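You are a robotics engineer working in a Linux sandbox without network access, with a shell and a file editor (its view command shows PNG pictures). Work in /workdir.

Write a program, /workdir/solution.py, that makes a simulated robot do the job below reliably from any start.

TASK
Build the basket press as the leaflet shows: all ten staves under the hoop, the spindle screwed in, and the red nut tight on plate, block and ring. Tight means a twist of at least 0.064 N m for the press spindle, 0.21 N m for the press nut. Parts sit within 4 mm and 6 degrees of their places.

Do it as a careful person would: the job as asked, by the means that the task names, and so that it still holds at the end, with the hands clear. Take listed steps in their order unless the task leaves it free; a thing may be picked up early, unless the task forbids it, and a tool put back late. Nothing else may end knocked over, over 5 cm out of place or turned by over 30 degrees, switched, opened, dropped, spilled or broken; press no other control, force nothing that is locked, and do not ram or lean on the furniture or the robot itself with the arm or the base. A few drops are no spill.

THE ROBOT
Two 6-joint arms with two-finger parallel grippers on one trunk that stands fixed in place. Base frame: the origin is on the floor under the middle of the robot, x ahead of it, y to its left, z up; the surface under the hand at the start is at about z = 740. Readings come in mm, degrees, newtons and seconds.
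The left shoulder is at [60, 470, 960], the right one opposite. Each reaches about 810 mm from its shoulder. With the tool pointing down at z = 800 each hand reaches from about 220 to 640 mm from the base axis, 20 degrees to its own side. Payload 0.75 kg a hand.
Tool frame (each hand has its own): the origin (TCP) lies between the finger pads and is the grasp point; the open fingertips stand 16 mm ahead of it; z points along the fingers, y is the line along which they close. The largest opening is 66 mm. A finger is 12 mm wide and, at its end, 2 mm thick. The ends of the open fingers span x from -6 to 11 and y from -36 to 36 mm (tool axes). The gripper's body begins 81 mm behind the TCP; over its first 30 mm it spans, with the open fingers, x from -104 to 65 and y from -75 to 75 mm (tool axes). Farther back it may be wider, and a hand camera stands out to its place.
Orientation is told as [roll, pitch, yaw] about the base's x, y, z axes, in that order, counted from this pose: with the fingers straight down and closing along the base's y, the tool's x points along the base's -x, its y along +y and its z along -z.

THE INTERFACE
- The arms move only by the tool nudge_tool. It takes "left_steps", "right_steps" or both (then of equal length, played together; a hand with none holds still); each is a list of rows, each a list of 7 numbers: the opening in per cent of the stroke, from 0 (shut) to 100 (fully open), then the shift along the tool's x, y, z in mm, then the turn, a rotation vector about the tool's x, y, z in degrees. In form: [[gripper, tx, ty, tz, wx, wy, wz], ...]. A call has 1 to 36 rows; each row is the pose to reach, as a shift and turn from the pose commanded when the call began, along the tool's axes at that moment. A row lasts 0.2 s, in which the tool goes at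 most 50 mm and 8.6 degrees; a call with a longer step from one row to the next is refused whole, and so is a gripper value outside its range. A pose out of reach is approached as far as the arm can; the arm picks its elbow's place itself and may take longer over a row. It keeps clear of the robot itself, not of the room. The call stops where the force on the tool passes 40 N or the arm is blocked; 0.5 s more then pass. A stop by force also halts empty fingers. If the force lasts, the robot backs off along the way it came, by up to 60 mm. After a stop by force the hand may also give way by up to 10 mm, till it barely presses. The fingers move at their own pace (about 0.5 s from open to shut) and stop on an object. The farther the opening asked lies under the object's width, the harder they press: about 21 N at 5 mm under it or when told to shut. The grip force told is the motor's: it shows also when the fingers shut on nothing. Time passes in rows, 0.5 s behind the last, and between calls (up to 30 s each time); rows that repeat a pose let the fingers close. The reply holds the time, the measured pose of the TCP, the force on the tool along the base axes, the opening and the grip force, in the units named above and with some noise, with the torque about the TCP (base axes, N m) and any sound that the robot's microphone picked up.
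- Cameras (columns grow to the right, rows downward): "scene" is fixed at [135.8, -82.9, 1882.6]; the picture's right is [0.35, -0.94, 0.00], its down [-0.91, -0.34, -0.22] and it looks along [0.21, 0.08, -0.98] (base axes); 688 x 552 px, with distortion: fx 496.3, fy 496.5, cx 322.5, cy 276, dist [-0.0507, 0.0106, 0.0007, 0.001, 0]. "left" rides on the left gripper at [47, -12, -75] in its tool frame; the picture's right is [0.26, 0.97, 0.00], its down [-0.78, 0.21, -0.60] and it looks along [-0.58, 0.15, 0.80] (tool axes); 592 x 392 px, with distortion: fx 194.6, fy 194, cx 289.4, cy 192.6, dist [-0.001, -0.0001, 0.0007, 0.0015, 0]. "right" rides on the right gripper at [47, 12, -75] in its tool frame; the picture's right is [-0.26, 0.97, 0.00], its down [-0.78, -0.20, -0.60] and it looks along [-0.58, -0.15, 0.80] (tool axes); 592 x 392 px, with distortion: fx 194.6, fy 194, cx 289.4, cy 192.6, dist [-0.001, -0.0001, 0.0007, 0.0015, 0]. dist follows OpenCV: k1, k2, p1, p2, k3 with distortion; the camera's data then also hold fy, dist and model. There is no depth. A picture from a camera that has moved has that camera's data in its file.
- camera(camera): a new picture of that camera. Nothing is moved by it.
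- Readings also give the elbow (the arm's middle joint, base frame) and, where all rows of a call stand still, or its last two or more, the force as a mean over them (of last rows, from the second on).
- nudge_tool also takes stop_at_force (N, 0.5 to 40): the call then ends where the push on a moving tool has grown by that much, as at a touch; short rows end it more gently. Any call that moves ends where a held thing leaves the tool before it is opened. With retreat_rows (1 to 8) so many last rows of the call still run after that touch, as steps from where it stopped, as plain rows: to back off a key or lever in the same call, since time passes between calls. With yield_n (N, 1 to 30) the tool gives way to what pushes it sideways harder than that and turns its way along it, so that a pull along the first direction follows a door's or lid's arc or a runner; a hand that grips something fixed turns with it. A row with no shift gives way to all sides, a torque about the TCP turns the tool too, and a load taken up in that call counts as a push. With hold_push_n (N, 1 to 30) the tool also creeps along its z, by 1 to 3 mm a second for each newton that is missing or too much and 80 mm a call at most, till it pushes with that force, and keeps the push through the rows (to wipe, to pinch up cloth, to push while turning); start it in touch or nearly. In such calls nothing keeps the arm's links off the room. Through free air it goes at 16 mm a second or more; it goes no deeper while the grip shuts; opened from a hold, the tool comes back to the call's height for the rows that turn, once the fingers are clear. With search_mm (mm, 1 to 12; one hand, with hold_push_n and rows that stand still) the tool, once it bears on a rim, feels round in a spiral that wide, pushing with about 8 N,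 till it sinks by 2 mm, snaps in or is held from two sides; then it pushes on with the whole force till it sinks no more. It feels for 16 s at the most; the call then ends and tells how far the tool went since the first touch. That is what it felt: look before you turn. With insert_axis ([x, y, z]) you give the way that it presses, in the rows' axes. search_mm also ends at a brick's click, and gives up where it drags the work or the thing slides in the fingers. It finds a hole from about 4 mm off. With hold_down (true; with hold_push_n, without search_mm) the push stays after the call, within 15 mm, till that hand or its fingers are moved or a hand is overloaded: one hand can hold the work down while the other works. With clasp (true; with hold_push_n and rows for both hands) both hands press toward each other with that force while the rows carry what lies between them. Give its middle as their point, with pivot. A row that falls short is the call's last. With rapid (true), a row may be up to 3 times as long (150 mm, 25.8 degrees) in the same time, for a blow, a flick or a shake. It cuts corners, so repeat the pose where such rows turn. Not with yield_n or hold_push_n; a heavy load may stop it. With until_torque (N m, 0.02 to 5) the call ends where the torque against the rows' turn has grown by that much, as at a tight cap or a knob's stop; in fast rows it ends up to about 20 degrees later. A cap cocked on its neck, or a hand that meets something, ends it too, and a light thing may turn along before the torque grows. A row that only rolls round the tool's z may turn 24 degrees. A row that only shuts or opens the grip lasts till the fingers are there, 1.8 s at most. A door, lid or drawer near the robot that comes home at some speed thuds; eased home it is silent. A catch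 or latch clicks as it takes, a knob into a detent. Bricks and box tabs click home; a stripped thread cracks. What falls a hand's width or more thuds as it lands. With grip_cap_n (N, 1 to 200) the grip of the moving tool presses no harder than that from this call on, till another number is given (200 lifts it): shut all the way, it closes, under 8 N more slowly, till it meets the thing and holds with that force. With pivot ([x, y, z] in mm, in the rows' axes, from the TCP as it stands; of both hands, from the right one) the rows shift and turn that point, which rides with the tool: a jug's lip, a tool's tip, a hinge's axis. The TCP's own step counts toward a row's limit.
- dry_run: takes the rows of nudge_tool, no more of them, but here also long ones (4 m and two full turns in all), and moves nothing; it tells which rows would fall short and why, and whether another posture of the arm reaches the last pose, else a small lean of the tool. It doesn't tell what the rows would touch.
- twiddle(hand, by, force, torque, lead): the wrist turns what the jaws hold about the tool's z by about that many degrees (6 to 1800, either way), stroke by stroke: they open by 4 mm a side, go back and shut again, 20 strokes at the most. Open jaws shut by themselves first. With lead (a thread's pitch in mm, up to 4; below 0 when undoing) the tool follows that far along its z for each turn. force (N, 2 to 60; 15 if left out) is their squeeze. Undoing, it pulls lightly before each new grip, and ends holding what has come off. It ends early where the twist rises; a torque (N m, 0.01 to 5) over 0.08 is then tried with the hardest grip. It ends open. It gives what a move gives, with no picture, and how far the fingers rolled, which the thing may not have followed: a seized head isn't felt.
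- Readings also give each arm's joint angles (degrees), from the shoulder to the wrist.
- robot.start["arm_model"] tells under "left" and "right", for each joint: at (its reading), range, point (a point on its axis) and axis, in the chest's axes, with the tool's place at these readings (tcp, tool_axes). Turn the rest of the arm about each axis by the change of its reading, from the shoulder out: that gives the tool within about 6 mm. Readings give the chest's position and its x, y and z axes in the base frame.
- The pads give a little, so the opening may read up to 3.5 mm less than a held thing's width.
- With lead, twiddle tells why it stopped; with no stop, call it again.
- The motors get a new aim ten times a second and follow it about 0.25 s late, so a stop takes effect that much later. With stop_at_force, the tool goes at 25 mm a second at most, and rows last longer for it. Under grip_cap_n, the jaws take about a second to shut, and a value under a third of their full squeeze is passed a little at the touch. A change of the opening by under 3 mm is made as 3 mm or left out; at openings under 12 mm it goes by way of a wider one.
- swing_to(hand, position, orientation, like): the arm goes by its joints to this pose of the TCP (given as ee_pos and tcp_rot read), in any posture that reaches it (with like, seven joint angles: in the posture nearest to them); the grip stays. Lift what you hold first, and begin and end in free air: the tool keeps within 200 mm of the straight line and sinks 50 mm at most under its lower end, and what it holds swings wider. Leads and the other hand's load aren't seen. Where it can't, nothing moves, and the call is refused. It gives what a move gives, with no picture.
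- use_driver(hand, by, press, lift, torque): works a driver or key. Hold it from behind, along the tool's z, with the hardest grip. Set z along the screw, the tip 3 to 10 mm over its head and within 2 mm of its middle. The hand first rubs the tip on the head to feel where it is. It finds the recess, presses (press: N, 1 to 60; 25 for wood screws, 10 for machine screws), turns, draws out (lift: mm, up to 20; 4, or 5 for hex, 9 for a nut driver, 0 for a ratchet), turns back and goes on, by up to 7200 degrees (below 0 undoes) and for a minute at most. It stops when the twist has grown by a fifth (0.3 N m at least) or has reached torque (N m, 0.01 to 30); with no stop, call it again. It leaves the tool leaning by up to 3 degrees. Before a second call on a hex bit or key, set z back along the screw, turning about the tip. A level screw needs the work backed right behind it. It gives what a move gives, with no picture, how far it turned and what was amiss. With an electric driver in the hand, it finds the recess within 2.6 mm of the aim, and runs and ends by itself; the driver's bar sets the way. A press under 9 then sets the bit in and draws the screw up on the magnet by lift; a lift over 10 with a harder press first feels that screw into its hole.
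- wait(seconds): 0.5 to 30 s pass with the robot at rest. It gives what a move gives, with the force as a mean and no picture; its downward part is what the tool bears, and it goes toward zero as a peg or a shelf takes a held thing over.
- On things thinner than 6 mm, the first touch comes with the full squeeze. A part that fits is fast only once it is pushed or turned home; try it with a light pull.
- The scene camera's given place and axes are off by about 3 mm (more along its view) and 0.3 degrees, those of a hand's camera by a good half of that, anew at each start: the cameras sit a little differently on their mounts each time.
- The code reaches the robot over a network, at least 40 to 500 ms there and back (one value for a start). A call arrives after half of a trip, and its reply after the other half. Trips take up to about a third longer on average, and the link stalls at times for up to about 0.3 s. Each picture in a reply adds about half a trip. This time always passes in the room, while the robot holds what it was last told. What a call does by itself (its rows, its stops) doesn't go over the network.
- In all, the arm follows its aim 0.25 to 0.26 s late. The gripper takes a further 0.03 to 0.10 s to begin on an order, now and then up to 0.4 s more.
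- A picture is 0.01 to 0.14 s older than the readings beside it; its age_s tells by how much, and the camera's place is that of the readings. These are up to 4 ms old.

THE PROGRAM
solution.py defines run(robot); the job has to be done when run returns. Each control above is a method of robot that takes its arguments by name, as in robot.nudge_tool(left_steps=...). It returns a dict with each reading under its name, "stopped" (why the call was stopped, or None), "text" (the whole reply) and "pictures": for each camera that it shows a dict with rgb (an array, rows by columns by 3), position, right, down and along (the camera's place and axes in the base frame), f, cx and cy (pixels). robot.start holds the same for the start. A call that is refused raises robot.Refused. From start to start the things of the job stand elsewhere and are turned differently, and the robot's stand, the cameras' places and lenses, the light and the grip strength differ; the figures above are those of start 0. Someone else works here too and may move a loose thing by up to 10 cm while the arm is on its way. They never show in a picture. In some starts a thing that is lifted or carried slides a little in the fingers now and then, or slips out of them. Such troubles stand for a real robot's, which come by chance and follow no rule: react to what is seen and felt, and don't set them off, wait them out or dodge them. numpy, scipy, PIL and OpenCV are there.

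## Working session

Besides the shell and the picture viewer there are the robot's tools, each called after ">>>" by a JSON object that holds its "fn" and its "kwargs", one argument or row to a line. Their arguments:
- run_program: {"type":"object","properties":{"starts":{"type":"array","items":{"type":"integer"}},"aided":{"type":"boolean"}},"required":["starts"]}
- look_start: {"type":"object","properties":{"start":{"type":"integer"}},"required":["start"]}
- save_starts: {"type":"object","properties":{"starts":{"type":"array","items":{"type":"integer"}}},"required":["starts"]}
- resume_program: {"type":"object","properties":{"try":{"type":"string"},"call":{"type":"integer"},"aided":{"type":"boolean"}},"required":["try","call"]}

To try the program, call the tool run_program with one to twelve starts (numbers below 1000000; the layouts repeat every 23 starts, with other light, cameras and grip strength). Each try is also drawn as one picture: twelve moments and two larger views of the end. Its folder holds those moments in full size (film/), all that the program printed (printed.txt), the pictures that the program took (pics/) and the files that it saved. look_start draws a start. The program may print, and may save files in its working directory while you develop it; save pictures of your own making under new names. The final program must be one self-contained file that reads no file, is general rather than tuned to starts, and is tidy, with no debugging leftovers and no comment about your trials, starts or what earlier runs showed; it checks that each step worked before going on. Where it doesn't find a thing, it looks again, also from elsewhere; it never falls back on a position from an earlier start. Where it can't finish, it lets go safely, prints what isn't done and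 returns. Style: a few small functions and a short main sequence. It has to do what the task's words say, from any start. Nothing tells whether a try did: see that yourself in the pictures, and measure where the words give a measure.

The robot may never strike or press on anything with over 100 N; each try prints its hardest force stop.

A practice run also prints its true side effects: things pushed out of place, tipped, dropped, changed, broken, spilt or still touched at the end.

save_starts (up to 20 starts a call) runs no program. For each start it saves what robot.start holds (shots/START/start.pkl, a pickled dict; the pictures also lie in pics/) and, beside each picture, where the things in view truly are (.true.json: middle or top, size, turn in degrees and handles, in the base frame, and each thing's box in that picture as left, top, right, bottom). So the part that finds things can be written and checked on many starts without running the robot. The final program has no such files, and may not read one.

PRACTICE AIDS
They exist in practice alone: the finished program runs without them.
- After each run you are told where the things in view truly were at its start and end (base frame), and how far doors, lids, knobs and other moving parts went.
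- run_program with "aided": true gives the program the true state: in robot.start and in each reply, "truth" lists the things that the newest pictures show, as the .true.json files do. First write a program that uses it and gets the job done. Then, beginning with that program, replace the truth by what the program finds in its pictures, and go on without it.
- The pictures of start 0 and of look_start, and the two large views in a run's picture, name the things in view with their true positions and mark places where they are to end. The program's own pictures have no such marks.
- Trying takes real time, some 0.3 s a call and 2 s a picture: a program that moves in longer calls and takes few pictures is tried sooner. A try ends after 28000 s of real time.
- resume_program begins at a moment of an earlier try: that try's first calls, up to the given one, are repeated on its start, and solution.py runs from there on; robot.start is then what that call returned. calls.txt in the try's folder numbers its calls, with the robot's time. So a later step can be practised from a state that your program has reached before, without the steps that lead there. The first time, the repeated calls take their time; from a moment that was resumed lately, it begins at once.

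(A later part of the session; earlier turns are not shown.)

```bash
cd /workdir; cat src/e_plan.py src/e_travel.py src/g_recover.py
```

```text
# ---------------------------------------------------------------- free space

ROOMY = 18.                       # the least gap kept while swinging
REST = {side: ik(side, pose(leaning(0, 0), (270, y, 1090))) for side, y in (('left', 400), ('right', -400))}


def other_at_rest(cell, arm):
    return [REST[cell.other(arm).side]]


def joint_path(stops):
    """Even steps through these joint readings, none of which takes the hand much over 30 mm."""
    reached = np.cumsum([0, *norm(np.diff(stops, axis=0) * [650, 650, 500, 260, 300, 230], axis=1) + 1e-6])
    at = np.linspace(0, reached[-1], int(reached[-1] / 30) + 2)[1:]
    return np.array([np.interp(at, reached, angles) for angles in np.transpose(stops)]).T


class Space:
    """What one arm has to keep clear of: things, fences, and the other arm as it stands or in the postures given."""

    def __init__(self, cell, arm, postures=None, without=(), loaded=True):
        self.arm, other = arm, cell.other(arm)
        solids = [(t.body, t.pose(), 0) for t in cell.things if t is not arm.held and t not in without]
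        solids += [(b, T, 0) for b, T in [STAND, *cell.fences]]
        for q in [other.q] if postures is None else postures:
            solids += [(b, T, 12) for b, T in arm_bodies(other.side, q, other.opening, other.link.pose(q))]
        self.solids = [(b, inv(T), tf(T, b.cloud), pad) for b, T, pad in solids]
        self.centres = np.array([tf(T, b.middle) for b, T, _ in solids])
        self.radii = np.array([b.radius + pad for b, _, pad in solids])
        self.load = [(arm.held.body, arm.held.local())] if arm.held and loaded else []

    def gap(self, q, opening, gap=ROOMY):
        """The least gap at these joint readings, up to the one given."""
        tool = self.arm.link.pose(q)
        for body, T in arm_bodies(self.arm.side, q, opening, tool) + [(b, tool @ T) for b, T in self.load]:
            cloud, back = tf(T, body.cloud), inv(T)
            gap = min(gap, cloud[:, 2].min() - TABLE)
            for i in np.flatnonzero(norm(self.centres - tf(T, body.middle), axis=1) < self.radii + body.radius + gap):
                other, to_other, points, pad = self.solids[i]
                limit = gap + pad
                gap = min(other.distance(tf(to_other, cloud), limit), body.distance(tf(back, points), limit)) - pad
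        return gap

    def way_out(self, T, opening, shortest=36):
        """The straight shift that takes the hand from T into the open with most room to spare, or None."""
        q = self.arm.link.solve(T)
        if q is None:
            return None
        floor, home = min(self.gap(q, opening) - .7, 4), heading(SHOULDER[self.arm.side] - T[:3, 3])
        ways = [UP, -T[:3, 2]] + [rot(2, home + radians(a)) @ rot(1, radians(t)) @ UP
                                  for t, a in product((25, 55, 80), (0, 50, -50, 100, -100, 180))]
        best, least = None, np.inf
        for k, way in enumerate(ways):
            cost = 60. * (k > 1)
            for length in (6, 12, 24, 36, 50, 65, 80, 100, 120, 145):
                q = self.arm.link.solve(shifted(T, length * way))
                gap = -np.inf if q is None else self.gap(q, opening)
                cost += (ROOMY - gap) ** 2 + 10
                if gap < floor or cost > least:
                    break
                total = cost + 20 * (ROOMY - gap) ** 2
                if gap > 9 and length >= shortest and total < least:
                    best, least = length * way, total
        return best

    def crowding(self, path, floor, limit):
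        """What a path costs for its length and for gaps that don't grow from floor at its ends up to 40 mm."""
        cost = len(path) / 4
        for i, q in enumerate(path):
            need = min(floor + 4 * min(i, len(path) - 1 - i), 40)
            gap = self.gap(q, self.arm.width, need)
            cost += (need - gap) ** 2 / max(gap, 1)
            if gap < min(floor, 4) or cost > limit:
                return np.inf
        return cost

    def righted(self, q):
        """The readings with the wrist turned so that the load hangs upright, as far as the wrist allows."""
        T = self.arm.link.pose(q) @ pose(p=(0, 0, -HAND_LENGTH))
        axis = np.cross((T @ self.load[0][1])[:3, 2], UP)
        for share in (1, .7, .4):
            R = Rotation.from_rotvec(share * axis).as_matrix() @ T[:3, :3]
            level = self.arm.link.solve(pose(R, T[:3, 3] + HAND_LENGTH * R[:, 2]))
            if level is not None and abs(level - q).max() < 1.2:
                return level
        return q

    def swing(self, a, b):
        """Joint readings that lead through free air from a to b, or None. An upright load is kept so."""
        upright = self.load and all((self.arm.link.pose(q) @ self.load[0][1])[2, 2] > .95 for q in (a, b))
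        floor = min(self.gap(q, self.arm.width) for q in (a, b)) - 1.5
        raised, rest = np.array([0, -1., 0, 0, 0, 0]), REST[self.arm.side]
        best, least = None, np.inf
        for via, (i, j) in product(([], [rest]), sorted(product((0, .15, .35), repeat=2), key=sum)):
            path = joint_path([a, a + i * raised, *via, b + j * raised, b])
            if upright:
                path = joint_path([a, *map(self.righted, path[2:-2:3]), b])
            cost = self.crowding(path, floor, least)
            best, least = (path, cost) if cost < least else (best, least)
            if least < len(path) / 4 + 2:
                break
        return best

    def lead_out(self, q):
        """Joint readings that go straight on from q, far out into the open."""
        T = self.arm.link.pose(q)
        out = self.way_out(T, self.arm.width, 80)
        stops = [] if out is None else [self.arm.link.solve(shifted(T, share * out)) for share in (.5, 1)]
        return [q] + [stop for stop in stops if stop is not None]

    def route(self, a, b):
        """As swing, but with straight stretches at both ends if there is no other way."""
        if (path := self.swing(a, b)) is not None:
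            return path
        first, last = self.lead_out(a), self.lead_out(b)
        path = self.swing(first[-1], last[-1])
        return None if path is None else joint_path([*first, *path, *last[::-1]])


# ---------------------------------------------------------------- grips

Grip = namedtuple('Grip', 'tool width spread cost')


def pinch(azimuth, tilt, low, level, y=0.):
    """Tool pose whose finger ends reach down to low and lie squarely on the part's axis at the height level."""
    slope, rise, R = np.tan(abs(tilt)) + 1e-6, level - low, leaning(azimuth, tilt)
    behind, ahead = min(rise * slope, 14), np.clip(min(rise / slope, 14 / cos(tilt) - rise * slope), 0, 14)
    forward = np.copysign(1, tilt) * np.array([cos(azimuth), sin(azimuth), 0])
    return pose(R, (0, y, low) - forward * (ahead - behind) / 2 - R @ (PAD[int(tilt >= 0)], 0, TIP))


def family(width, spread, low, level, cost=0., azimuth=0, y=0., tilts=range(-60, 81, 10)):
    """Grips that differ in tilt; a positive tilt keeps the camera under the fingers, where it sees the part."""
    return [Grip(pinch(radians(azimuth), radians(t), low, level, y), width, spread,
                 cost + ((t - 20) / 25) ** 2 + 2 * (t < 0)) for t in tilts]


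def lying(width, spread, thickness, places, roll=0):
    """Grips from above on a long part that lies on its side, at these places along it."""
    low = max(thickness - 20, 3)
    return [Grip(flat(0, 0, z, radians(roll)) @ pose(rot(1, -pi / 2), (thickness / 2, 0, 0))
                 @ pinch(azimuth, radians(lean) * -cos(azimuth), low, (low + thickness) / 2), width, spread,
                 k + azimuth + ((lean - 20) / 15) ** 2)
            for (k, z), azimuth, lean in product(enumerate(places), (0, pi), range(0, 51, 10))]


GRIPS = {
    'stave': [g for low, level, cost in ((78, 89, 0), (86, 93, 1), (90, 95, 3))
              for g in family(10, 20, low, level, cost) + family(28, 36, low, level, cost + 1, 90)]
    + [g for azimuth in (72, 108) for g in family(29.5, 38, 82, 90, 20, azimuth, tilts=range(40, 81, 10))],
    'hoop': [g for y in (60.3, -60.3) for g in family(16, 26, 3, 15, y=y)],
    'spindle': family(13.4, 30, 118, 132, tilts=range(0, 81, 10)),
    'plate': family(41.6, 56, 62, 75) + family(41.6, 56, 73, 81, 1),
    'block': family(52, OPEN, 5, 13),
    'ring': family(36, 50, 3, 7),
    'nut': [g for a in range(-40, 41, 20) for g in family(30, 44, 5, 14, (a / 40) ** 2, a, tilts=range(-20, 71, 10))],
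}
PASSING_GRIPS = family(13.4, 30, 58, 68, -6, tilts=(70, 80))      # these leave the spindle's top to the other hand
FALLEN_GRIPS = {
    'stave': lying(10, 24, 28, (88, 72, 55)) + [g for s in (42, 35) for g in lying(28, s, 10, (88, 72, 55), 90)],
    'spindle': lying(13.4, 30, 13.4, (128, 100, 63)),
}


def evenly(count):
    """Angles round the circle, each at no cost."""
    return {2 * pi * i / count: 0 for i in range(count)}


def symmetries(kind):
    """The turns after which a part looks as before."""
    turns = [flat(0, 0, 0, angle) for angle in evenly(2 if kind in ('stave', 'nut') else 24)]
    return turns + [T @ pose(rot(0, pi), (0, 0, 100)) for T in turns if kind == 'stave']


# ---------------------------------------------------------------- choosing hand and grip

class Seat(namedtuple('Seat', 'parent local angles mouth drops sweep', defaults=[0])):
    """A place for a part, at local on parent or on the table, that takes it at any of the angles (at their cost).

    The part meets it from the height mouth on, may be let go at one of the heights drops,
    and is given a first clockwise sweep if it is to be screwed.
    """

    def pose(self, height=0., angle=0.):
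        return (self.parent.pose() if self.parent else np.eye(4)) @ self.local @ flat(0, 0, height, angle)

    def height(self, thing):
        return (inv(self.pose()) @ thing.pose())[2, 3]

    def under(self, thing):
        """Whether the thing is down on this seat."""
        return norm((inv(self.pose()) @ thing.pose())[:3, 3] * (.6, .6, 1)) < 4.5 and thing.upright()


End = namedtuple('End', 'cost choice poses')
Plan = namedtuple('Plan', 'cost arm grip take give')
CLEAR_RAY = rot(1, radians(-13)) @ UP      # where a hand camera looks past its fingers
HOVER = 14.                       # how high over the mouth a part arrives


def strain(q):
    """How awkward a posture is: elbow or wrist nearly straight, a joint near its stop, or the forearm twisted."""
    if q is None or (q < JOINT_LOW).any() or (q > JOINT_HIGH).any():
        return np.inf
    near = np.maximum(radians(20) - np.minimum(q - JOINT_LOW, JOINT_HIGH - q), 0)
    return (near ** 3).sum() / radians(8) ** 3 + (q[3] / radians(70)) ** 2


def cramp(gap):
    return np.inf if gap < 1.2 else (max(0, 7 - gap) / 2) ** 2


def takes(things, grip):
    for thing in things:
        T = thing.pose()
        for turn in symmetries(thing.kind):
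            tool = T @ turn @ grip.tool
            if tool[2, 2] < .1:
                yield End(0, (thing, turn @ grip.tool), [tool, shifted(tool, (thing.depth + 8) * UP)])


def gives(seat, grip):
    T = seat.pose()
    for (angle, cost), drop in product(seat.angles.items(), seat.drops):
        swept = [(drop, angle - share * seat.sweep) for share in (.25, .5, .75, 1) if seat.sweep]
        poses = [T @ flat(0, 0, *stage) @ grip.tool for stage in [(drop, angle), (seat.mouth + HOVER, angle), *swept]]
        yield End(cost + (drop - seat.drops[0]) / 5, (angle, drop), poses)


def rated(arm, ends):
    """The ends within reach, with their strain added, the easiest first."""
    bias = inv(arm.link.pose(REST[arm.side])) @ fk(arm.side, REST[arm.side])
    ends = [e._replace(cost=e.cost + max(strain(ik(arm.side, T @ bias)) for T in e.poses)) for e in ends]
    return sorted((e for e in ends if e.cost < np.inf), key=lambda e: e.cost)


def roomiest(space, grip, ends, limit):
    """Of rated ends the best once the gaps count too; its cost is infinite if none stays under limit."""
    best = End(np.inf, None, [])
    for end in ends:
        if end.cost >= min(limit, best.cost):
            break
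        postures = [space.arm.link.solve(T) for T in end.poses]
        if all(q is not None for q in postures):
            cost = end.cost + cramp(min(space.gap(q, grip.spread) for q in postures))
            if cost < min(limit, best.cost) and space.way_out(end.poses[0], grip.spread) is not None:
                best = end._replace(cost=cost)
    return best


def choose(cell, things, seat, grips, arms):
    """The best plan to take one of the things and put it on the seat. Either may be left out."""
    free, options = [End(0, None, [])], []
    for arm, grip in product(arms, grips):
        giving = rated(arm, gives(seat, grip)) if seat else free
        taking = giving and (rated(arm, takes(things, grip)) if things else free)
        if taking:
            options.append(Plan(grip.cost + taking[0].cost + giving[0].cost, arm, grip, taking, giving))
    best, spaces = Plan(60., None, None, None, None), {}
    for arm in arms:
        parked = other_at_rest(cell, arm)
        spaces[arm] = Space(cell, arm, None if cell.other(arm).held else parked), Space(cell, arm, parked, things)
    for bound, arm, grip, taking, giving in sorted(options, key=lambda plan: plan.cost):
        if bound >= best.cost:
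            break
        room = best.cost - grip.cost
        give = roomiest(spaces[arm][1], grip, giving, room - taking[0].cost) if seat else free[0]
        take = roomiest(spaces[arm][0], grip, taking, room - give.cost) if things else free[0]
        if take.cost + give.cost < room:
            best = Plan(grip.cost + take.cost + give.cost, arm, grip, take, give)
    return best


def viewpoints(space, target, distances, rolls=(0,)):
    """Easy postures in the open from which the arm's camera looks at the target."""
    arm = space.arm
    for turn, tilt, distance, roll in product(range(-45, 46, 15), (15, 35, 55, 70), distances, rolls):
        R = leaning(heading(target - SHOULDER[arm.side]) + radians(turn), radians(tilt), radians(roll))
        q = arm.link.solve(pose(R, target - R @ (distance * CLEAR_RAY + arm.mount[:3, 3])))
        if strain(q) < 6 and space.gap(q, OPEN, 30) > 29:
            yield q


def vantage(cell, arm, things, postures=None):
    """The posture in which the arm's camera sees most edges of the things, or None."""
    view = cell.view(arm, cell.robot.start['pictures'][arm.side])

    def seen(q):
        view.stances[arm.link] = q, OPEN
        return sum(np.sqrt(len(view.visible(thing, view.eye(), view.occluders())[0])) for thing in things)

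    return max(viewpoints(Space(cell, arm, postures), things[0].middle(), (200, 260, 340, 450)), key=seen, default=None)
# ---------------------------------------------------------------- moving through free air

def leave(cell, arm):
    """Draws the hand out into the open, unless it is there."""
    space, T = Space(cell, arm), arm.link.pose()
    if space.gap(arm.q, arm.width) < ROOMY - 5:
        out = space.way_out(T, arm.width)
        say('  leave', arm.side, out)  #dbg
        if out is None:
            arm.slide(T[:3, 3], 45 * UP)
        else:
            arm.line(shifted(T, out), 15)


def travel(cell, arm, q):
    if abs(q - arm.q).max() > .04:
        leave(cell, arm)
        path = Space(cell, arm).route(arm.q, q)
        if path is None:
            raise Trouble(f'no free way for the {arm.side} arm')
        arm.follow(path)


def park(cell, arm):
    travel(cell, arm, REST[arm.side])
    if not arm.held and arm.opening < OPEN:
        arm.grip(OPEN)


def approach(cell, arm, T, shortest):
    """Swings the hand to where a straight move leads to T. Returns the direction back from there."""
    out = Space(cell, arm).way_out(T, arm.width, shortest)
    say('  approach', arm.side, out)  #dbg
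    if out is None:
        raise Trouble(f'no room for the {arm.side} hand')
    travel(cell, arm, arm.link.solve(shifted(T, out)))
    return unit(out)


def post(cell, arm, things, postures=None):
    """Sends a free hand to where it can watch the things, clear of the other arm's postures. Returns it in a list."""
    q = None if arm.held else vantage(cell, arm, things, postures)
    if q is None or Space(cell, arm).route(arm.q, q) is None:
        return []
    travel(cell, arm, q)
    return [arm]


def inspect(cell, things):
    """A close picture of the things, in a list, from the nearest free hand that can get one."""
    for arm in cell.arms:
        park(cell, arm)
    for arm in sorted(cell.arms, key=lambda arm: norm(things[0].pose()[:3, 3] - SHOULDER[arm.side])):
        if post(cell, arm, things):
            return [cell.view(arm)]
    return []
# ---------------------------------------------------------------- after a mishap

ON_HOOP = radians(24)             # the lean of a spindle that has toppled inside the basket
PROOF = {'stave': (.68, .55), 'spindle': (.6, .48)}       # shares of the edges that end a first and a second search


def lose(thing):
    if thing.lost_at is None:
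        thing.lost_at = np.r_[thing.middle()[:2], TABLE + 40]
    thing.put(NOWHERE, ON_TABLE)


def let_go(cell, arm):
    """Opens the fingers a little and draws them out. Where a part that they held has got to is not known."""
    if arm.held:
        lose(arm.held)
    arm.held = None
    if arm.opening == 0:
        arm.grip(arm.width + 10)
    leave(cell, arm)


def put_away(cell, arm):
    """Sets down what the hand holds in the easiest free place, else where it belongs, else by feel on the table."""
    thing = arm.held

    def effort(seat):
        return best_end(cell, arm, seat).cost + 10 * (seat.parent is cell.the('base'))

    with suppress(Trouble):
        show(cell, arm)
    for seat in sorted(stopovers(cell, thing.kind), key=effort)[:2] + [cell.work.seat] * (cell.work.seat is not OFFER):
        with suppress(Trouble):
            if arm.held and arm.width > EMPTY:
                place(cell, arm, seat)
    if arm.held and arm.width > EMPTY:
        ends = [best_end(cell, arm, seat, thing.grip.tool) for seat in table_spots(cell, thing.kind)]
        if not any(end.poses for end in ends):
            raise Trouble(f'no room to put the {thing.kind} down')
        low, high = min(ends, key=lambda end: end.cost).poses
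        approach(cell, arm, high, 12)
        descend(arm, (low @ thing.local())[:3, 3] - 12 * UP, TABLE + 20)


def free_hands(cell):
    for arm in sorted(cell.arms, key=lambda arm: arm.held is not None):
        if arm.held and arm.width > EMPTY and (cell.work.seat is OFFER or not cell.work.seat.under(arm.held)):
            put_away(cell, arm)
        let_go(cell, arm)


def resting_places(cell, thing, seat, views):
    """Where a lost part may be, as arguments of put: in a seat close by, or, if it is long, anyhow."""
    winged = thing.kind == 'nut'
    sigma = np.multiply(IN_SEAT[thing.kind], (1, 1, 5, 3, 1, 20 if winged else 1))
    for spot in [seat] + stopovers(cell, thing.kind):
        if spot.parent and norm((spot.pose()[:3, 3] - thing.lost_at)[:2]) < 60:
            for angle in radians(range(0, 180, 20 if winged else 180)):
                thing.depth = spot.mouth
                yield spot.local @ flat(0, 0, 0, angle), sigma, spot.parent
    floor = cell.the('base').pose() @ flat(0, 0, FLOOR - 3)
    if thing.kind == 'spindle' and norm((floor[:3, 3] - thing.lost_at)[:2]) < 60:
        for T in (floor @ flat(0, 0, 0, angle) @ pose(rot(1, ON_HOOP)) for angle in evenly(24)):
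            yield T, (1.5, 4, 3, 4, 4, .1), None, T @ pose(p=(0, 0, 112))
    if thing.kind in FALLEN_GRIPS:
        thing.put(NOWHERE, ON_TABLE)
        for T in islice(toppled(cell, thing, views), 6):
            yield T @ pose(p=-thing.body.middle), (2.5, 2.5, .5, .3, .3, 2), None, pose(p=T[:3, 3])


def search(cell, thing, seat):
    """Looks for a lost part around the place where it was last, and then around the likeliest place."""
    views, target = [], thing.lost_at
    for needed in PROOF.get(thing.kind, [.55]):
        views += look_around(cell, target)
        share = guess(views, thing, resting_places(cell, thing, seat, views))
        say('  searched %.2f' % share, thing.parent and thing.parent.kind, thing.middle(), thing.pose()[2, :3], truth(cell, thing))  #dbg
        if share > needed:
            if thing.kind == 'spindle' and abs(thing.pose()[2, 2]) < .5:
                tell_ends(views, thing)
            thing.lost_at, thing.depth = None, thing.depth if thing.parent else 0
            return
        target = thing.middle() if share > SEEN else target
        lose(thing)
    if thing.kind not in FALLEN_GRIPS:
        survey(cell, [thing])
        thing.lost_at, thing.depth = None, 0


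def recover(cell):
    """Frees the hands, and makes sure where the part in work is and what it stands in."""
    free_hands(cell)
    if cell.work:
        thing, seat = cell.work
        if thing.lost_at is None:
            stand = thing.parent or thing
            views = inspect(cell, [thing, stand])
            if stand.kind not in ('base', *FALLEN_GRIPS) and refit(views, cell.kit(stand), [stand]) < SEEN + .1:
                survey(cell, [stand])
            elif refit(views, [thing], [thing]) < SEEN + .1:
                lose(thing)
        if thing.lost_at is not None:
            search(cell, thing, seat)
        cell.work = None
```

```bash
cd /workdir; cat src/a_geometry.py; cat dev/ed.py dev/o.py dev/build.py
```

```text
"""Builds the basket press: ten staves, hoop, spindle, plate, block, ring and nut.

Every part has a small solid model. A Kalman filter fits the models' edges to the
pictures and so learns both where things are and how each arm errs. A planner picks
hand, grip and path against the same models. Units: mm, radians, newtons.
"""
from collections import defaultdict, namedtuple
from contextlib import suppress
from functools import lru_cache
from itertools import islice, pairwise, product

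import cv2
import numpy as np
from numpy import cos, pi, radians, sin
from numpy.linalg import norm
from scipy.fft import fft2, ifft2
from scipy.ndimage import gaussian_filter
from scipy.optimize import least_squares
from scipy.spatial import ConvexHull
from scipy.spatial.transform import Rotation

# ---------------------------------------------------------------- poses and kinematics

UP = np.array([0, 0, 1.])
DOWNWARD = np.diag([-1., 1, -1])
SHOULDER = {'left': np.array([60., 470, 960]), 'right': np.array([60., -470, 960])}
JOINT_SIGN = {'left': np.array([-1., 1, 1, -1, 1, -1]), 'right': np.ones(6)}
JOINT_AXIS = [2, 1, 1, 2, 1, 2]
JOINT_OFFSET = [(0, 0, 0), (0, 0, 0), (59.55, 0, 300), (0, 0, 200), (0, 0, 100), (0, 0, 105)]
JOINT_LOW, JOINT_HIGH = radians([-120, -80, 26, -150, 10, -162]), radians([120, 67, 160, 150, 120, 162])
HAND_LENGTH = 199.75


def rot(axis, angle):
    c, s = cos(angle), sin(angle)
    return np.array([[[1, 0, 0], [0, c, -s], [0, s, c]], [[c, 0, s], [0, 1, 0], [-s, 0, c]],
                     [[c, -s, 0], [s, c, 0], [0, 0, 1]]][axis], float)


def pose(R=None, p=(0, 0, 0)):
    T = np.eye(4)
    T[:3, 3] = p
    if R is not None:
        T[:3, :3] = R
    return T


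def flat(x, y, z, yaw=0.):
    return pose(rot(2, yaw), (x, y, z))


def twist(x):
    return pose(cv2.Rodrigues(np.array(x[3:], float))[0], x[:3])


def inv(T):
    return pose(T[:3, :3].T, -T[:3, :3].T @ T[:3, 3])


def tf(T, points):
    return np.asarray(points) @ T[:3, :3].T + T[:3, 3]


def shifted(T, by):
    return pose(T[:3, :3], T[:3, 3] + by)


def rotvec(R):
    return Rotation.from_matrix(R).as_rotvec()


def unit(v):
    return v / norm(v)


def heading(v):
    return np.arctan2(v[1], v[0])


def blend(A, B, s):
    turn = twist(np.r_[0, 0, 0, s * rotvec(A[:3, :3].T @ B[:3, :3])])
    return shifted(A @ turn, s * (B[:3, 3] - A[:3, 3]))


def leaning(azimuth, tilt, roll=0.):
    """Tool axes for fingers that lean by tilt from straight down toward azimuth."""
    return rot(2, azimuth) @ rot(1, -tilt) @ DOWNWARD @ rot(2, roll)


def frames(side, q):
    """The six joint frames and, last, the tool frame."""
    out = [pose(p=SHOULDER[side])]
    for axis, offset, angle in zip(JOINT_AXIS, JOINT_OFFSET, q):
        out.append(out[-1] @ pose(rot(axis, angle), offset))
    return out[1:] + [out[-1] @ pose(p=(0, 0, HAND_LENGTH - 105))]


def fk(side, q):
    return frames(side, q)[-1]


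def jacobian(side, q, point=None):
    chain = frames(side, q)
    point = chain[-1][:3, 3] if point is None else point
    axes = np.array([f[:3, a] for f, a in zip(chain, JOINT_AXIS)])
    return np.c_[np.cross(axes, point - np.array([f[:3, 3] for f in chain[:6]])), axes].T


def ik(side, T):
    """Joint angles for a tool pose, with elbow up and wrist bent forward; None if out of reach."""
    wrist = T[:3, 3] - HAND_LENGTH * T[:3, 2] - SHOULDER[side]
    upper, kink = norm(JOINT_OFFSET[2]), np.arctan2(JOINT_OFFSET[2][0], 300)
    c = (wrist @ wrist - upper ** 2 - 300 ** 2) / (600 * upper)
    if abs(c) > 1:
        return None
    bend = np.arccos(c)
    lift = np.arctan2(norm(wrist[:2]), wrist[2]) - np.arctan2(300 * sin(bend), upper + 300 * c) - kink
    M = (rot(2, heading(wrist)) @ rot(1, lift + bend + kink)).T @ T[:3, :3]
    return np.array([heading(wrist), lift, bend + kink, heading(M[:, 2]), np.arccos(np.clip(M[2, 2], -1, 1)),
                     np.arctan2(M[2, 1], -M[2, 0])])


def gravity_load(side, q):
    """The torque of the arm's weight on each joint, in units of hand weight times metres."""
    chain = frames(side, q)
    elbow, wrist, hand, load = chain[2][:3, 3], chain[4][:3, 3], tf(chain[5], (-21, 0, 0)), np.zeros(6)
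    for joints, centre, mass in ((2, elbow, .87), (4, wrist, 1.73), (6, hand, 1)):
        for j in range(joints):
            lever, axis = centre - chain[j][:3, 3], chain[j][:3, JOINT_AXIS[j]]
            load[j] += mass * (lever[0] * axis[1] - lever[1] * axis[0]) / 1000
    return load


# ---------------------------------------------------------------- solids

def line_points(a, b, spacing):
    return np.linspace(a, b, int(norm(np.subtract(b, a)) / spacing) + 2)


def circle_points(radius, z, n):
    a = np.linspace(0, 2 * pi, n + 1)
    return np.c_[radius * cos(a), radius * sin(a), np.full(n + 1, z)]


class Hull:
    """A convex solid. Its edges are polylines that may show in a picture."""

    def __init__(self, corners, edges=()):
        hull = ConvexHull(corners)
        self.planes, self.lines = np.unique(hull.equations.round(5), axis=0), list(edges)
        ends = [hull.points[np.intersect1d(hull.simplices[i], hull.simplices[j])]
                for i, around in enumerate(hull.neighbors) for j in around
                if i < j and hull.equations[i, :3] @ hull.equations[j, :3] < .9999]
        self.cloud = np.vstack([line_points(a, b, 5) for a, b in ends])

    def distance(self, points):
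        return (points @ self.planes[:, :3].T + self.planes[:, 3]).max(1)

    def hides(self, eye, points, pad):
        rate = (points - eye) @ self.planes[:, :3].T + 1e-9
        t = (pad - self.planes[:, :3] @ eye - self.planes[:, 3]) / rate
        return np.where(rate < 0, t, 0).max(1).clip(0) < np.where(rate > 0, t, 1).min(1).clip(None, 1)

    def edges(self, eye):
        return self.lines


def box(xs, ys, zs, bevel=None, T=np.eye(4)):
    """A box; with a bevel given, its edges are looked for in pictures, that far inside."""
    edges = []
    if bevel is not None:
        inner = tf(T, list(product(*[(a + bevel, b - bevel) for a, b in (xs, ys, zs)])))
        edges = [inner[[i, i + step]] for step in (1, 2, 4) for i in range(8) if not i & step]
    return Hull(tf(T, list(product(xs, ys, zs))), edges)


class Tube:
    """A cylinder along the z of T, with a bore. Rims are its circles (radius, z) that show."""

    def __init__(self, radius, bottom, top, bore=0., rims=None, sides=True, T=np.eye(4)):
        self.radius, self.bottom, self.top, self.bore, self.sides = radius, bottom, top, bore, sides
        self.T, self.back = T, inv(T)
        radii = [radius, bore] if bore else [radius]
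        self.rims = list(product(radii, (bottom, top))) if rims is None else rims
        levels = np.linspace(bottom, top, int((top - bottom) / 12) + 2)
        self.cloud = tf(T, np.vstack([circle_points(r, z, int(r) + 6) for r in radii for z in levels]))

    def distance(self, points):
        x, y, z = tf(self.back, points).T
        r = np.hypot(x, y)
        return np.max([r - self.radius, (self.bore or -1e3) - r, z - self.top, self.bottom - z], axis=0)

    def hides(self, eye, points, pad):
        eye = tf(self.back, eye)
        d = tf(self.back, points) - eye + 1e-9
        a, b = (d[:, :2] ** 2).sum(1), d[:, :2] @ eye[:2]
        root = np.sqrt((b * b - a * (eye[:2] @ eye[:2] - (self.radius + pad) ** 2)).clip(0))
        low, high = np.sort([(z - eye[2]) / d[:, 2] for z in (self.bottom - pad, self.top + pad)], axis=0)
        t0, t1 = np.maximum(low, (-b - root) / a).clip(0), np.minimum(high, (-b + root) / a).clip(None, 1)
        widest = np.maximum(*[norm(eye[:2] + t[:, None] * d[:, :2], axis=1) for t in (t0, t1)])
        return (t0 < t1) & (widest > self.bore - pad)

    def edges(self, eye):
        eye = tf(self.back, eye)
        lines = [circle_points(r, z, 72) for r, z in self.rims]
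        if self.sides and norm(eye[:2]) > self.radius:
            spread = np.arccos(self.radius / norm(eye[:2]))
            for a in heading(eye) + np.array([spread, -spread]):
                lines.append([(self.radius * cos(a), self.radius * sin(a), z) for z in (self.bottom, self.top)])
        return [tf(self.T, line) for line in lines]


class Body:
    """Solids that move as one."""

    def __init__(self, *solids):
        self.solids = solids
        self.cloud = np.vstack([s.cloud for s in solids])
        self.low, self.high = self.cloud.min(0), self.cloud.max(0)
        self.middle, self.radius = (self.low + self.high) / 2, norm(self.high - self.low) / 2

    def distance(self, points, limit):
        points = points[((points > self.low - limit) & (points < self.high + limit)).all(1)]
        return min(limit, *(s.distance(points).min() for s in self.solids)) if len(points) else limit
import re
def sub(f,a,b):
    p='/workdir/src/'+f;s=open(p).read();assert s.count(a)==1,(f,a,s.count(a));open(p,'w').write(s.replace(a,b))
def cut(f,start,end,new):
    p='/workdir/src/'+f;s=open(p).read();i=s.index(start);j=s.index(end,i) if end else len(s);open(p,'w').write(s[:i]+new+s[j:])
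"o.py RUN first last [exclude regex]: compact log"
import sys,re
run,a,b=sys.argv[1],int(sys.argv[2]),int(sys.argv[3]);ex=sys.argv[4] if len(sys.argv)>4 else 'down \\[|leave|approach'
out=[];last=None
for l in open(run if '/' in run else f'/workdir/runs/{run}/o.txt'):
    m=re.match(r'\s*(\d+) (.*)',l)
    if not m: out.append(l.rstrip());continue
    n,t=int(m[1]),m[2]
    if not a<=n<=b or re.search(ex,t): continue
    t=re.sub(r'\s+',' ',t).strip().replace('[ ','[').replace(' ]',']').replace('. ',' ').replace('.]',']').replace('-0 ','0 ').replace('TRUE ','T').replace('fit ','').replace('(mine ','m').replace('])',']')
    t=re.sub(r' t=\d+ cpu=\d+','',t);t=re.sub(r'(?<![\d.])0\.(\d\d)',r'.\1',t);t=re.sub(r' ([lrs])\d+:[.\d]+/',r' \1',t)
    if n==last: out[-1]+=' | '+t
    else: out.append(f'{n} {t}')
    last=n
print('\n'.join(o[:330] for o in out))
"build.py [final | RUN CALL] ; env EXTRA=file appended"
import glob,sys,re,os
def source(final=False,resume=None):
    s='\n\n'.join(open(f).read() for f in sorted(glob.glob('/workdir/src/*.py')))
    if final: return ''.join(l for l in s.splitlines(True) if not l.rstrip().endswith('#dbg'))
    s+=open('/workdir/dev/tail.py').read().replace('RESUME = None','RESUME = %r'%(resume,))
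    return s+('\n\n'+open(os.environ['EXTRA']).read() if os.environ.get('EXTRA') else '')
if __name__=='__main__':
    a=sys.argv[1:]
    s=source(a==['final'],(a[0],int(a[1])) if len(a)==2 else None);compile(s,'solution.py','exec')
    open('/workdir/solution.py','w').write(s);print(len(s.splitlines()),'lines')
```

```bash
cd /workdir; ls runs | tail -30 | tr '\n' ' '; for r in 047_start72 047_start74 047_start70 047_start75; do echo == $r; grep -E "push |entry|TROUBLE|crank" runs/$r/o.txt | tail -14 | cut -c1-170; done
```

```text
045_start62 045_start63 045_start65 045_start66 045_start67 046_start67 047_start68 047_start69 047_start70 047_start71 047_start72 047_start73 047_start74 047_start75 047_start76 047_start77 047_start78 047_start79 048_start80 048_start81 048_start82 048_start83 048_start84 048_start85 048_start86 048_start87 048_start88 048_start89 048_start90 048_start91 == 047_start72
1049   push 180 lag 29 10.4 net 4.6 
1050   push 180 lag 27 10.6 net 4.8 
1051   push 180 lag 25 10.9 net 5.1 
1052   push 180 lag 23 12.5 net 6.8 
1053   push 180 lag 21 13.2 net 7.6 
1054   push 180 lag 19 14.3 net 8.6 
1055   push 165 lag 42 -1.2 net 8.6 
1056   push 165 lag 43 3.0 net 8.6 
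1057   push 165 lag 42 8.7 net 8.6 
1058   push 165 lag 42 11.6 net 8.6 
1059   push 165 lag 40 13.9 net 8.6 
1060   push 165 lag 37 14.7 net 9.0 
1061   push 165 lag 35 16.2 net 10.6 
1063   entry 228 height -0.3 
== 047_start74
1164   push 165 lag 32 2.1 net 3.0 
1165   push 165 lag 33 3.1 net 3.0 
1166   push 165 lag 30 4.6 net 3.0 
1167   push 165 lag 30 6.9 net 3.5 
1168   push 165 lag 29 9.4 net 6.1 
1169   push 165 lag 28 10.1 net 7.1 
1170   push 165 lag 27 11.4 net 8.4 
1172   push 150 lag 25 4.3 net 8.4 
1173   push 150 lag 25 4.9 net 8.4 
1174   push 150 lag 25 5.6 net 8.4 
1175   push 150 lag 25 8.3 net 8.4 
1176   push 150 lag 25 9.0 net 8.4 
1177   push 150 lag 25 10.5 net 9.7 
1180   entry 194 height -0.0 
== 047_start70
1038   push 195 lag 19 10.4 net 5.7 
1039   push 180 lag 35 0.3 net 5.7 
1040   push 180 lag 35 6.6 net 5.7 
1041   push 180 lag 34 12.1 net 7.5 
1042   push 180 lag 27 11.4 net 7.5 
1043   push 180 lag 23 11.1 net 7.6 
1044   push 180 lag 22 13.1 net 9.6 
1045   push 180 lag 18 12.7 net 9.6 
1046   push 165 lag 43 -2.3 net 9.6 
1047   push 165 lag 44 1.7 net 9.6 
1048   push 165 lag 44 5.0 net 9.6 
1049   push 165 lag 44 10.5 net 9.6 
1050   push 165 lag 40 13.9 net 10.2 
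1052   entry 223 height -0.2 
== 047_start75
1059   entry 247 height -0.3 
1064   push 195 lag 17 7.2 net 3.2 
1065   push 180 lag 29 6.6 net 3.2 
1066   push 180 lag 19 6.5 net 3.6 
1067   push 165 lag 35 -0.1 net 3.6 
1068   push 165 lag 35 3.2 net 3.6 
1069   push 165 lag 29 6.0 net 3.6 
1070   push 165 lag 26 7.2 net 5.1 
1071   push 165 lag 21 7.9 net 6.4 
1072   push 165 lag 21 9.0 net 7.6 
1073   push 165 lag 21 10.1 net 8.7 
1074   push 165 lag 20 11.1 net 9.8 
1075   push 165 lag 19 12.8 net 11.7 
1077   entry 201 height -0.4 
```

```bash
cd /workdir; cat dev/y13.py; cat dev/tail.py; cat dev/rd.py; diff /tmp/src_bak_8/h_screw.py src/h_screw.py
```

```text
"y13.py RUNPREFIXES: where the finger crosses the wings' height while pushing (radius, height), radial and tangential force"
from lib import *
import lib,re,glob,sys,os
register()
for d in sorted(sum([glob.glob('/workdir/runs/%s*'%a) for a in sys.argv[1:]],[])):
    txt=open(d+'/o.txt').read()
    m=re.search(r'(\d+) crank (\w+) \[\s*(\S+)\s+(\S+?)\s*\]',txt)
    if not m: continue
    side=m[2];ahead=radians(float(m[3]))
    cks=sorted(int(f[-8:-4]) for f in glob.glob(d+'/ck*.pkl'));n0=[c for c in cks if c>int(m[1])][0]
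    cell=pickle.load(open(d+'/ck%04d.pkl'%n0,'rb'));arm=cell.arms[side=='right'];nut=cell.the('nut')
    pushes={int(x[1]):x[2] for x in re.finditer(r'(?m)^\s*(\d+)\s+push (.*?net \S+)',txt)}
    out=[]
    for n,name,k,r in pickle.load(open(d+'/log.pkl','rb')):
        if (n in pushes or n-1 in pushes) and name!='camera':
            arm.read(r);tool=arm.link.pose()
            at=tf(tool@inv(pinch(heading(tool[:,2]),np.arccos(-tool[2,2]),0,WING)),np.zeros(3))-nut.pose()[:3,3]
            u=unit(at*(1,1,0));out.append('%.0f/%.0f:%.0f,%.0f%s'%(norm(at[:2]),at[2],arm.force@u,arm.force@np.cross(UP,u),'!'*bool(r['stopped'])+' |'*(n not in pushes)))
    print(d[-2:],side[0],m[4],' '.join(out[-22:]))


# ================================================================ development only
import pickle, sys, types, time, os, traceback
np.set_printoptions(suppress=True, linewidth=200, precision=1)
RESUME = None
OUT, LOG = [], []


def say(*a):
    if not OUT:
        OUT.append(open('o.txt', 'w'))
    print('%4d' % LOG[0].n if LOG else '', *a, file=OUT[0], flush=True)


def err(A, B):
    E = inv(B) @ A
    return np.r_[E[:3, 3], np.degrees(rotvec(E[:3, :3]))]


def now(cell):
    return 't=%.0f cpu=%.0f' % (cell.robot.time, time.process_time())


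def truth(cell, thing):
    name = dict(ring='thrust', holder='spindle', rack='stave holder', stave='oak').get(thing.kind, thing.kind)
    c = tf(thing.pose(), thing.body.middle)
    found = [t for t in cell.robot.truth if name in t['name']]
    if not found:
        return ''
    t = min(found, key=lambda t: norm(t['centre'] - c))
    return 'TRUE %s yaw %.0f tilt %s (mine %s)' % (np.array(t['centre']), t['yaw'], t['tilt'], c - t['centre'])


def describe(p):
    if p.arm is None:
        return 'NONE'
    R = p.grip.tool
    text = '%s%.0f/w%.0f/t%.0f/z%.0f' % (p.arm.side[0].upper(), p.cost, p.grip.width, np.degrees(np.arctan2(-R[2, 0], -R[2, 2])), R[2, 3])
    return text + ('/d%d' % p.give.choice[1] if p.give and p.give.choice else '')


def register():
    module = sys.modules['prog'] = types.ModuleType('prog')
    for k, v in list(globals().items()):
        if isinstance(v, type) and v.__module__.split('.')[0] not in ('scipy', 'numpy', 'itertools', 'functools', 'collections', 'contextlib'):
            v.__module__ = 'prog'
            setattr(module, k, v)


def mark(cell, undone=None):
    if undone is not None:
        cell.undone = undone
    robot, cell.robot = cell.robot, None
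    register()
    pickle.dump(cell, open('ck%04d.pkl' % robot.n, 'wb'))
    cell.robot = robot
    robot.save()
    return now(cell)


def resumed(cell, undone):
    if RESUME:
        register()
        robot, cell = cell.robot, pickle.load(open('/workdir/runs/%s/ck%04d.pkl' % RESUME, 'rb'))
        cell.robot, robot.n, undone = robot, RESUME[1], cell.undone
        for thing in cell.things:
            thing.body = BODIES[thing.kind]
        for arm in cell.arms:
            if arm.held and not getattr(arm.held, 'grip', None):
                arm.held.grip = cell.failed_grips[-1]
        cell.mended = not cell.work
    return cell, undone


class Log:
    def __init__(s, robot):
        s.robot, s.start, s.Refused, s.n, s.time, s.truth = robot, dict(robot.start), robot.Refused, 0, 0, []
        if RESUME:
            s.start = pickle.load(open('/workdir/runs/%s/start.pkl' % RESUME[0], 'rb'))
        pickle.dump(s.start, open('start.pkl', 'wb'))
        s.log = []

    def __getattr__(s, name):
        def call(**k):
            try:
                r = getattr(s.robot, name)(**k)
            except s.robot.Refused as e:
                s.log.append((s.n, name, k, {'refused': str(e)}))
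                say('REFUSED', name, e)
                raise
            s.n += 1
            s.time, s.truth = r.get('time', s.time), r.get('truth') or s.truth
            for cam, p in r.get('pictures', {}).items():
                p['tag'] = (cam, s.n)
            s.log.append((s.n, name, k, {**r, 'pictures': {c: {**p, 'rgb': None} for c, p in r.get('pictures', {}).items()}}))
            odd = [l for l in r.get('text', '').split('\n') if l and not l.startswith(('left', 'right', 'time', 'chest', 'taken', 'stops so far'))]
            if odd or r.get('stopped'):
                say('  REPLY', name, r.get('stopped'), [l for l in odd if l != r.get('stopped')])
            return r
        return call

    def save(s):
        pickle.dump(s.log, open('log.pkl', 'wb'))


job = run


def run(robot):
    LOG[:] = [Log(robot)]
    try:
        job(LOG[0])
    except Exception:
        say(traceback.format_exc())
        raise
    finally:
        say('END t=%.0f cpu=%.0f' % (LOG[0].time, time.process_time()))
        LOG[0].save()
"rd.py RUN first last [name]: readings and the truth of the nearest thing"
import sys,pickle,numpy as np
log=pickle.load(open(f'/workdir/runs/{sys.argv[1]}/log.pkl','rb'));a,b=map(int,sys.argv[2:4]);nm=sys.argv[4] if len(sys.argv)>4 else ''
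for n,name,k,r in log:
    if a<=n<=b and name!='camera' and 'refused' not in r:
        s='left' if 'left_steps' in k else 'right';rows=k.get(s+'_steps',[]);p=np.array(r[s+'_ee_pos'])
        T=[t for t in r.get('truth') or [] if nm in t['name']];t=min(T,key=lambda t:np.linalg.norm(p-t['centre'])) if T else None
        print(n,s[0],len(rows),'t%.0f'%r['time'],p.round().astype(int).tolist(),'w',r[s+'_gripper_width'],'g',r[s+'_finger_force'],'F',np.round(r[s+'_contact_force']).astype(int).tolist(),t and (t['name'].split()[-1],[int(c) for c in t['centre']],int(t['yaw']),t['tilt']),(r['stopped'] or '')[:60])
23c23
<     best = (-np.inf,)
---
>     best, foot = (-np.inf,), spindle.pose()[:3, 3]
25c25
<         space, ahead = Space(cell, arm, [REST[cell.other(arm).side]]), heading(spindle.pose()[:3, 3] - SHOULDER[arm.side])
---
>         space, ahead = Space(cell, arm, other_at_rest(cell, arm)), heading(foot - SHOULDER[arm.side])
27c27
<             run = []
---
>             angles = []
29,33c29,33
<                 q = arm.link.solve(flat(*spindle.pose()[:3, 3], angle) @ grip.tool)
<                 run = run[-20:] + [angle] if strain(q) < 12 and space.gap(q, grip.spread, 6) > 5 else []
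<                 if len(run) - grip.cost / 2 > best[0] and (
<                         not run or space.way_out(flat(*spindle.pose()[:3, 3], run[len(run) // 2]) @ grip.tool, grip.spread, 45) is not None):
<                     best = len(run) - grip.cost / 2, arm, grip, run
---
>                 q = arm.link.solve(flat(*foot, angle) @ grip.tool)
>                 angles = angles[-20:] + [angle] if strain(q) < 12 and space.gap(q, grip.spread, 6) > 5 else []
>                 merit, middle = len(angles) - grip.cost / 2, flat(*foot, (angles or [0])[len(angles) // 2]) @ grip.tool
>                 if merit > best[0] and (not angles or space.way_out(middle, grip.spread, 45) is not None):
>                     best = merit, arm, grip, angles
77,78c77,78
<     def bearing(self, nut):
<         """Where the fingers cross the height of the wings."""
---
>     def spot(self, nut):
>         """Where the fingers cross the wings, counted from the nut's axis, and how far they are lifted."""
80,81c80,83
<         at = tf(tool @ inv(pinch(heading(tool[:, 2]), np.arccos(-tool[2, 2]), 0, WING)), np.zeros(3))
<         return (heading(at - nut.pose()[:3, 3]) - self.ahead) % (2 * pi)
---
>         return (tool @ inv(pinch(heading(tool[:, 2]), np.arccos(-tool[2, 2]), 0, WING)) - nut.pose())[:3, 3]
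> 
>     def bearing(self, nut):
>         return (heading(self.spot(nut)) - self.ahead) % (2 * pi)
87c89
<         space = Space(cell, arm, [REST[cell.other(arm).side]], [nut])
---
>         space = Space(cell, arm, other_at_rest(cell, arm), [nut])
110c112,113
<                 onward = -rot(2, crank.ahead + at)[:, 1]
---
>                 outward = rot(2, crank.ahead + at)[:, 0]
>                 onward = np.cross(outward, UP)
120c123
<                 arm.shift(7 * onward)
---
>                 arm.shift(7 * onward + .5 * (CRANK * outward - crank.spot(nut)))
```

```bash
cd /workdir; grep -E "REPLY" runs/047_start72/o.txt runs/047_start74/o.txt | cut -c1-220; python3 dev/rd.py 047_start72 1040 1064 nut; python3 dev/rd.py 047_start74 1160 1181 nut
```

```text
runs/047_start72/o.txt:1012   REPLY nudge_tool stopped in row 3 (left hand): the force on the tool passed its limit at 46 N (the readings are from after the stop); the commanded pose is now the measured one []
runs/047_start72/o.txt:1013   REPLY nudge_tool stopped in row 3 (left hand): the force on the tool passed its limit at 40 N (the readings are from after the stop); the commanded pose is now the measured one []
runs/047_start74/o.txt:1178   REPLY nudge_tool stopped in row 1 (right hand): the force on the tool passed its limit at 41 N (the readings are from after the stop); the commanded pose is now the measured one []
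1040 l 2 t2013 [579, 46, 922] w 0.0 g 26.0 F [-4, 3, 0] None 
1041 l 2 t2014 [580, 36, 922] w 0.0 g 25.7 F [-6, 4, 0] None 
1042 l 4 t2016 [578, 52, 966] w 0.0 g 25.9 F [1, -1, -2] None 
1044 l 12 t2020 [509, 24, 928] w 0.0 g 26.0 F [0, 0, 1] None 
1045 l 2 t2021 [506, 30, 928] w 0.0 g 25.8 F [3, -5, -1] None 
1046 l 2 t2022 [501, 34, 925] w 0.0 g 25.7 F [3, -6, -1] None 
1047 l 2 t2023 [499, 35, 926] w 0.0 g 25.7 F [3, -8, -2] None 
1048 l 2 t2024 [498, 36, 926] w 0.0 g 25.9 F [3, -10, -1] None 
1049 l 1 t2025 [496, 40, 928] w 0.0 g 26.1 F [2, -11, 0] None 
1050 l 1 t2026 [494, 43, 929] w 0.0 g 25.3 F [1, -11, 0] None 
1051 l 1 t2027 [494, 44, 930] w 0.0 g 25.3 F [2, -12, 0] None 
1052 l 1 t2028 [493, 46, 931] w 0.0 g 26.3 F [1, -14, -1] None 
1053 l 1 t2029 [491, 49, 932] w 0.0 g 25.6 F [2, -15, 0] None 
1054 l 1 t2030 [490, 52, 932] w 0.0 g 25.9 F [0, -16, 1] None 
1055 l 2 t2031 [500, 41, 932] w 0.0 g 25.8 F [-15, 5, 7] None 
1056 l 1 t2032 [500, 40, 932] w 0.0 g 25.7 F [-11, 0, 11] None 
1057 l 1 t2033 [500, 41, 932] w 0.0 g 26.2 F [-4, -8, 9] None 
1058 l 1 t2034 [500, 41, 932] w 0.0 g 26.1 F [0, -12, 8] None 
1059 l 1 t2035 [499, 43, 932] w 0.0 g 25.7 F [1, -15, 6] None 
1060 l 1 t2036 [497, 46, 932] w 0.0 g 25.2 F [0, -16, 5] None 
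1061 l 1 t2036 [497, 48, 931] w 0.0 g 25.9 F [1, -18, 5] None 
1062 l 14 t2040 [583, 38, 964] w 0.0 g 26.0 F [-6, 4, -1] None 
1064 l 36 t2049 [278, 396, 1093] w 0.0 g 25.6 F [3, 0, 1] None 
1160 r 2 t2402 [582, -57, 917] w 0.0 g 19.6 F [8, 4, -1] None 
1161 r 2 t2403 [580, -57, 917] w 0.0 g 19.8 F [8, 2, -2] None 
1162 r 1 t2404 [574, -54, 917] w 0.0 g 20.1 F [9, 2, -1] None 
1163 r 1 t2405 [571, -54, 918] w 0.0 g 19.8 F [8, 1, -2] None 
1164 r 2 t2406 [574, -48, 918] w 0.0 g 19.7 F [-3, -8, 3] None 
1165 r 1 t2407 [574, -48, 918] w 0.0 g 19.1 F [1, -4, 2] None 
1166 r 1 t2408 [573, -47, 916] w 0.0 g 19.4 F [4, -3, 4] None 
1167 r 1 t2409 [572, -47, 916] w 0.0 g 19.7 F [8, 0, 4] None 
1168 r 1 t2410 [572, -47, 916] w 0.0 g 19.3 F [14, 3, 3] None 
1169 r 1 t2411 [570, -48, 916] w 0.0 g 19.8 F [13, 0, 3] None 
1170 r 1 t2412 [568, -48, 916] w 0.0 g 19.9 F [13, -1, 3] None 
1171 r 1 t2413 [559, -39, 915] w 0.0 g 18.8 F [11, -2, 3] None 
1172 r 2 t2414 [567, -34, 917] w 0.0 g 20.0 F [-8, -11, 3] None 
1173 r 1 t2415 [567, -34, 916] w 0.0 g 20.2 F [-10, -13, 3] None 
1174 r 1 t2416 [567, -34, 916] w 0.0 g 19.5 F [-13, -16, 4] None 
1175 r 1 t2417 [567, -34, 916] w 0.0 g 19.6 F [-14, -20, 4] None 
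1176 r 1 t2418 [567, -33, 916] w 0.0 g 19.8 F [-19, -24, 8] None 
1177 r 1 t2419 [567, -33, 916] w 0.0 g 19.2 F [-22, -28, 8] None 
1178 r 1 t2420 [568, -34, 917] w 0.0 g 0.1 F [1, 1, 0] None stopped in row 1 (right hand): the force on the tool passed 
1179 r 14 t2424 [591, 24, 954] w 0.0 g 0.2 F [-4, -5, 1] None 
1181 r 36 t2433 [326, -381, 1092] w 0.0 g 0.1 F [3, 1, 1] None 
```

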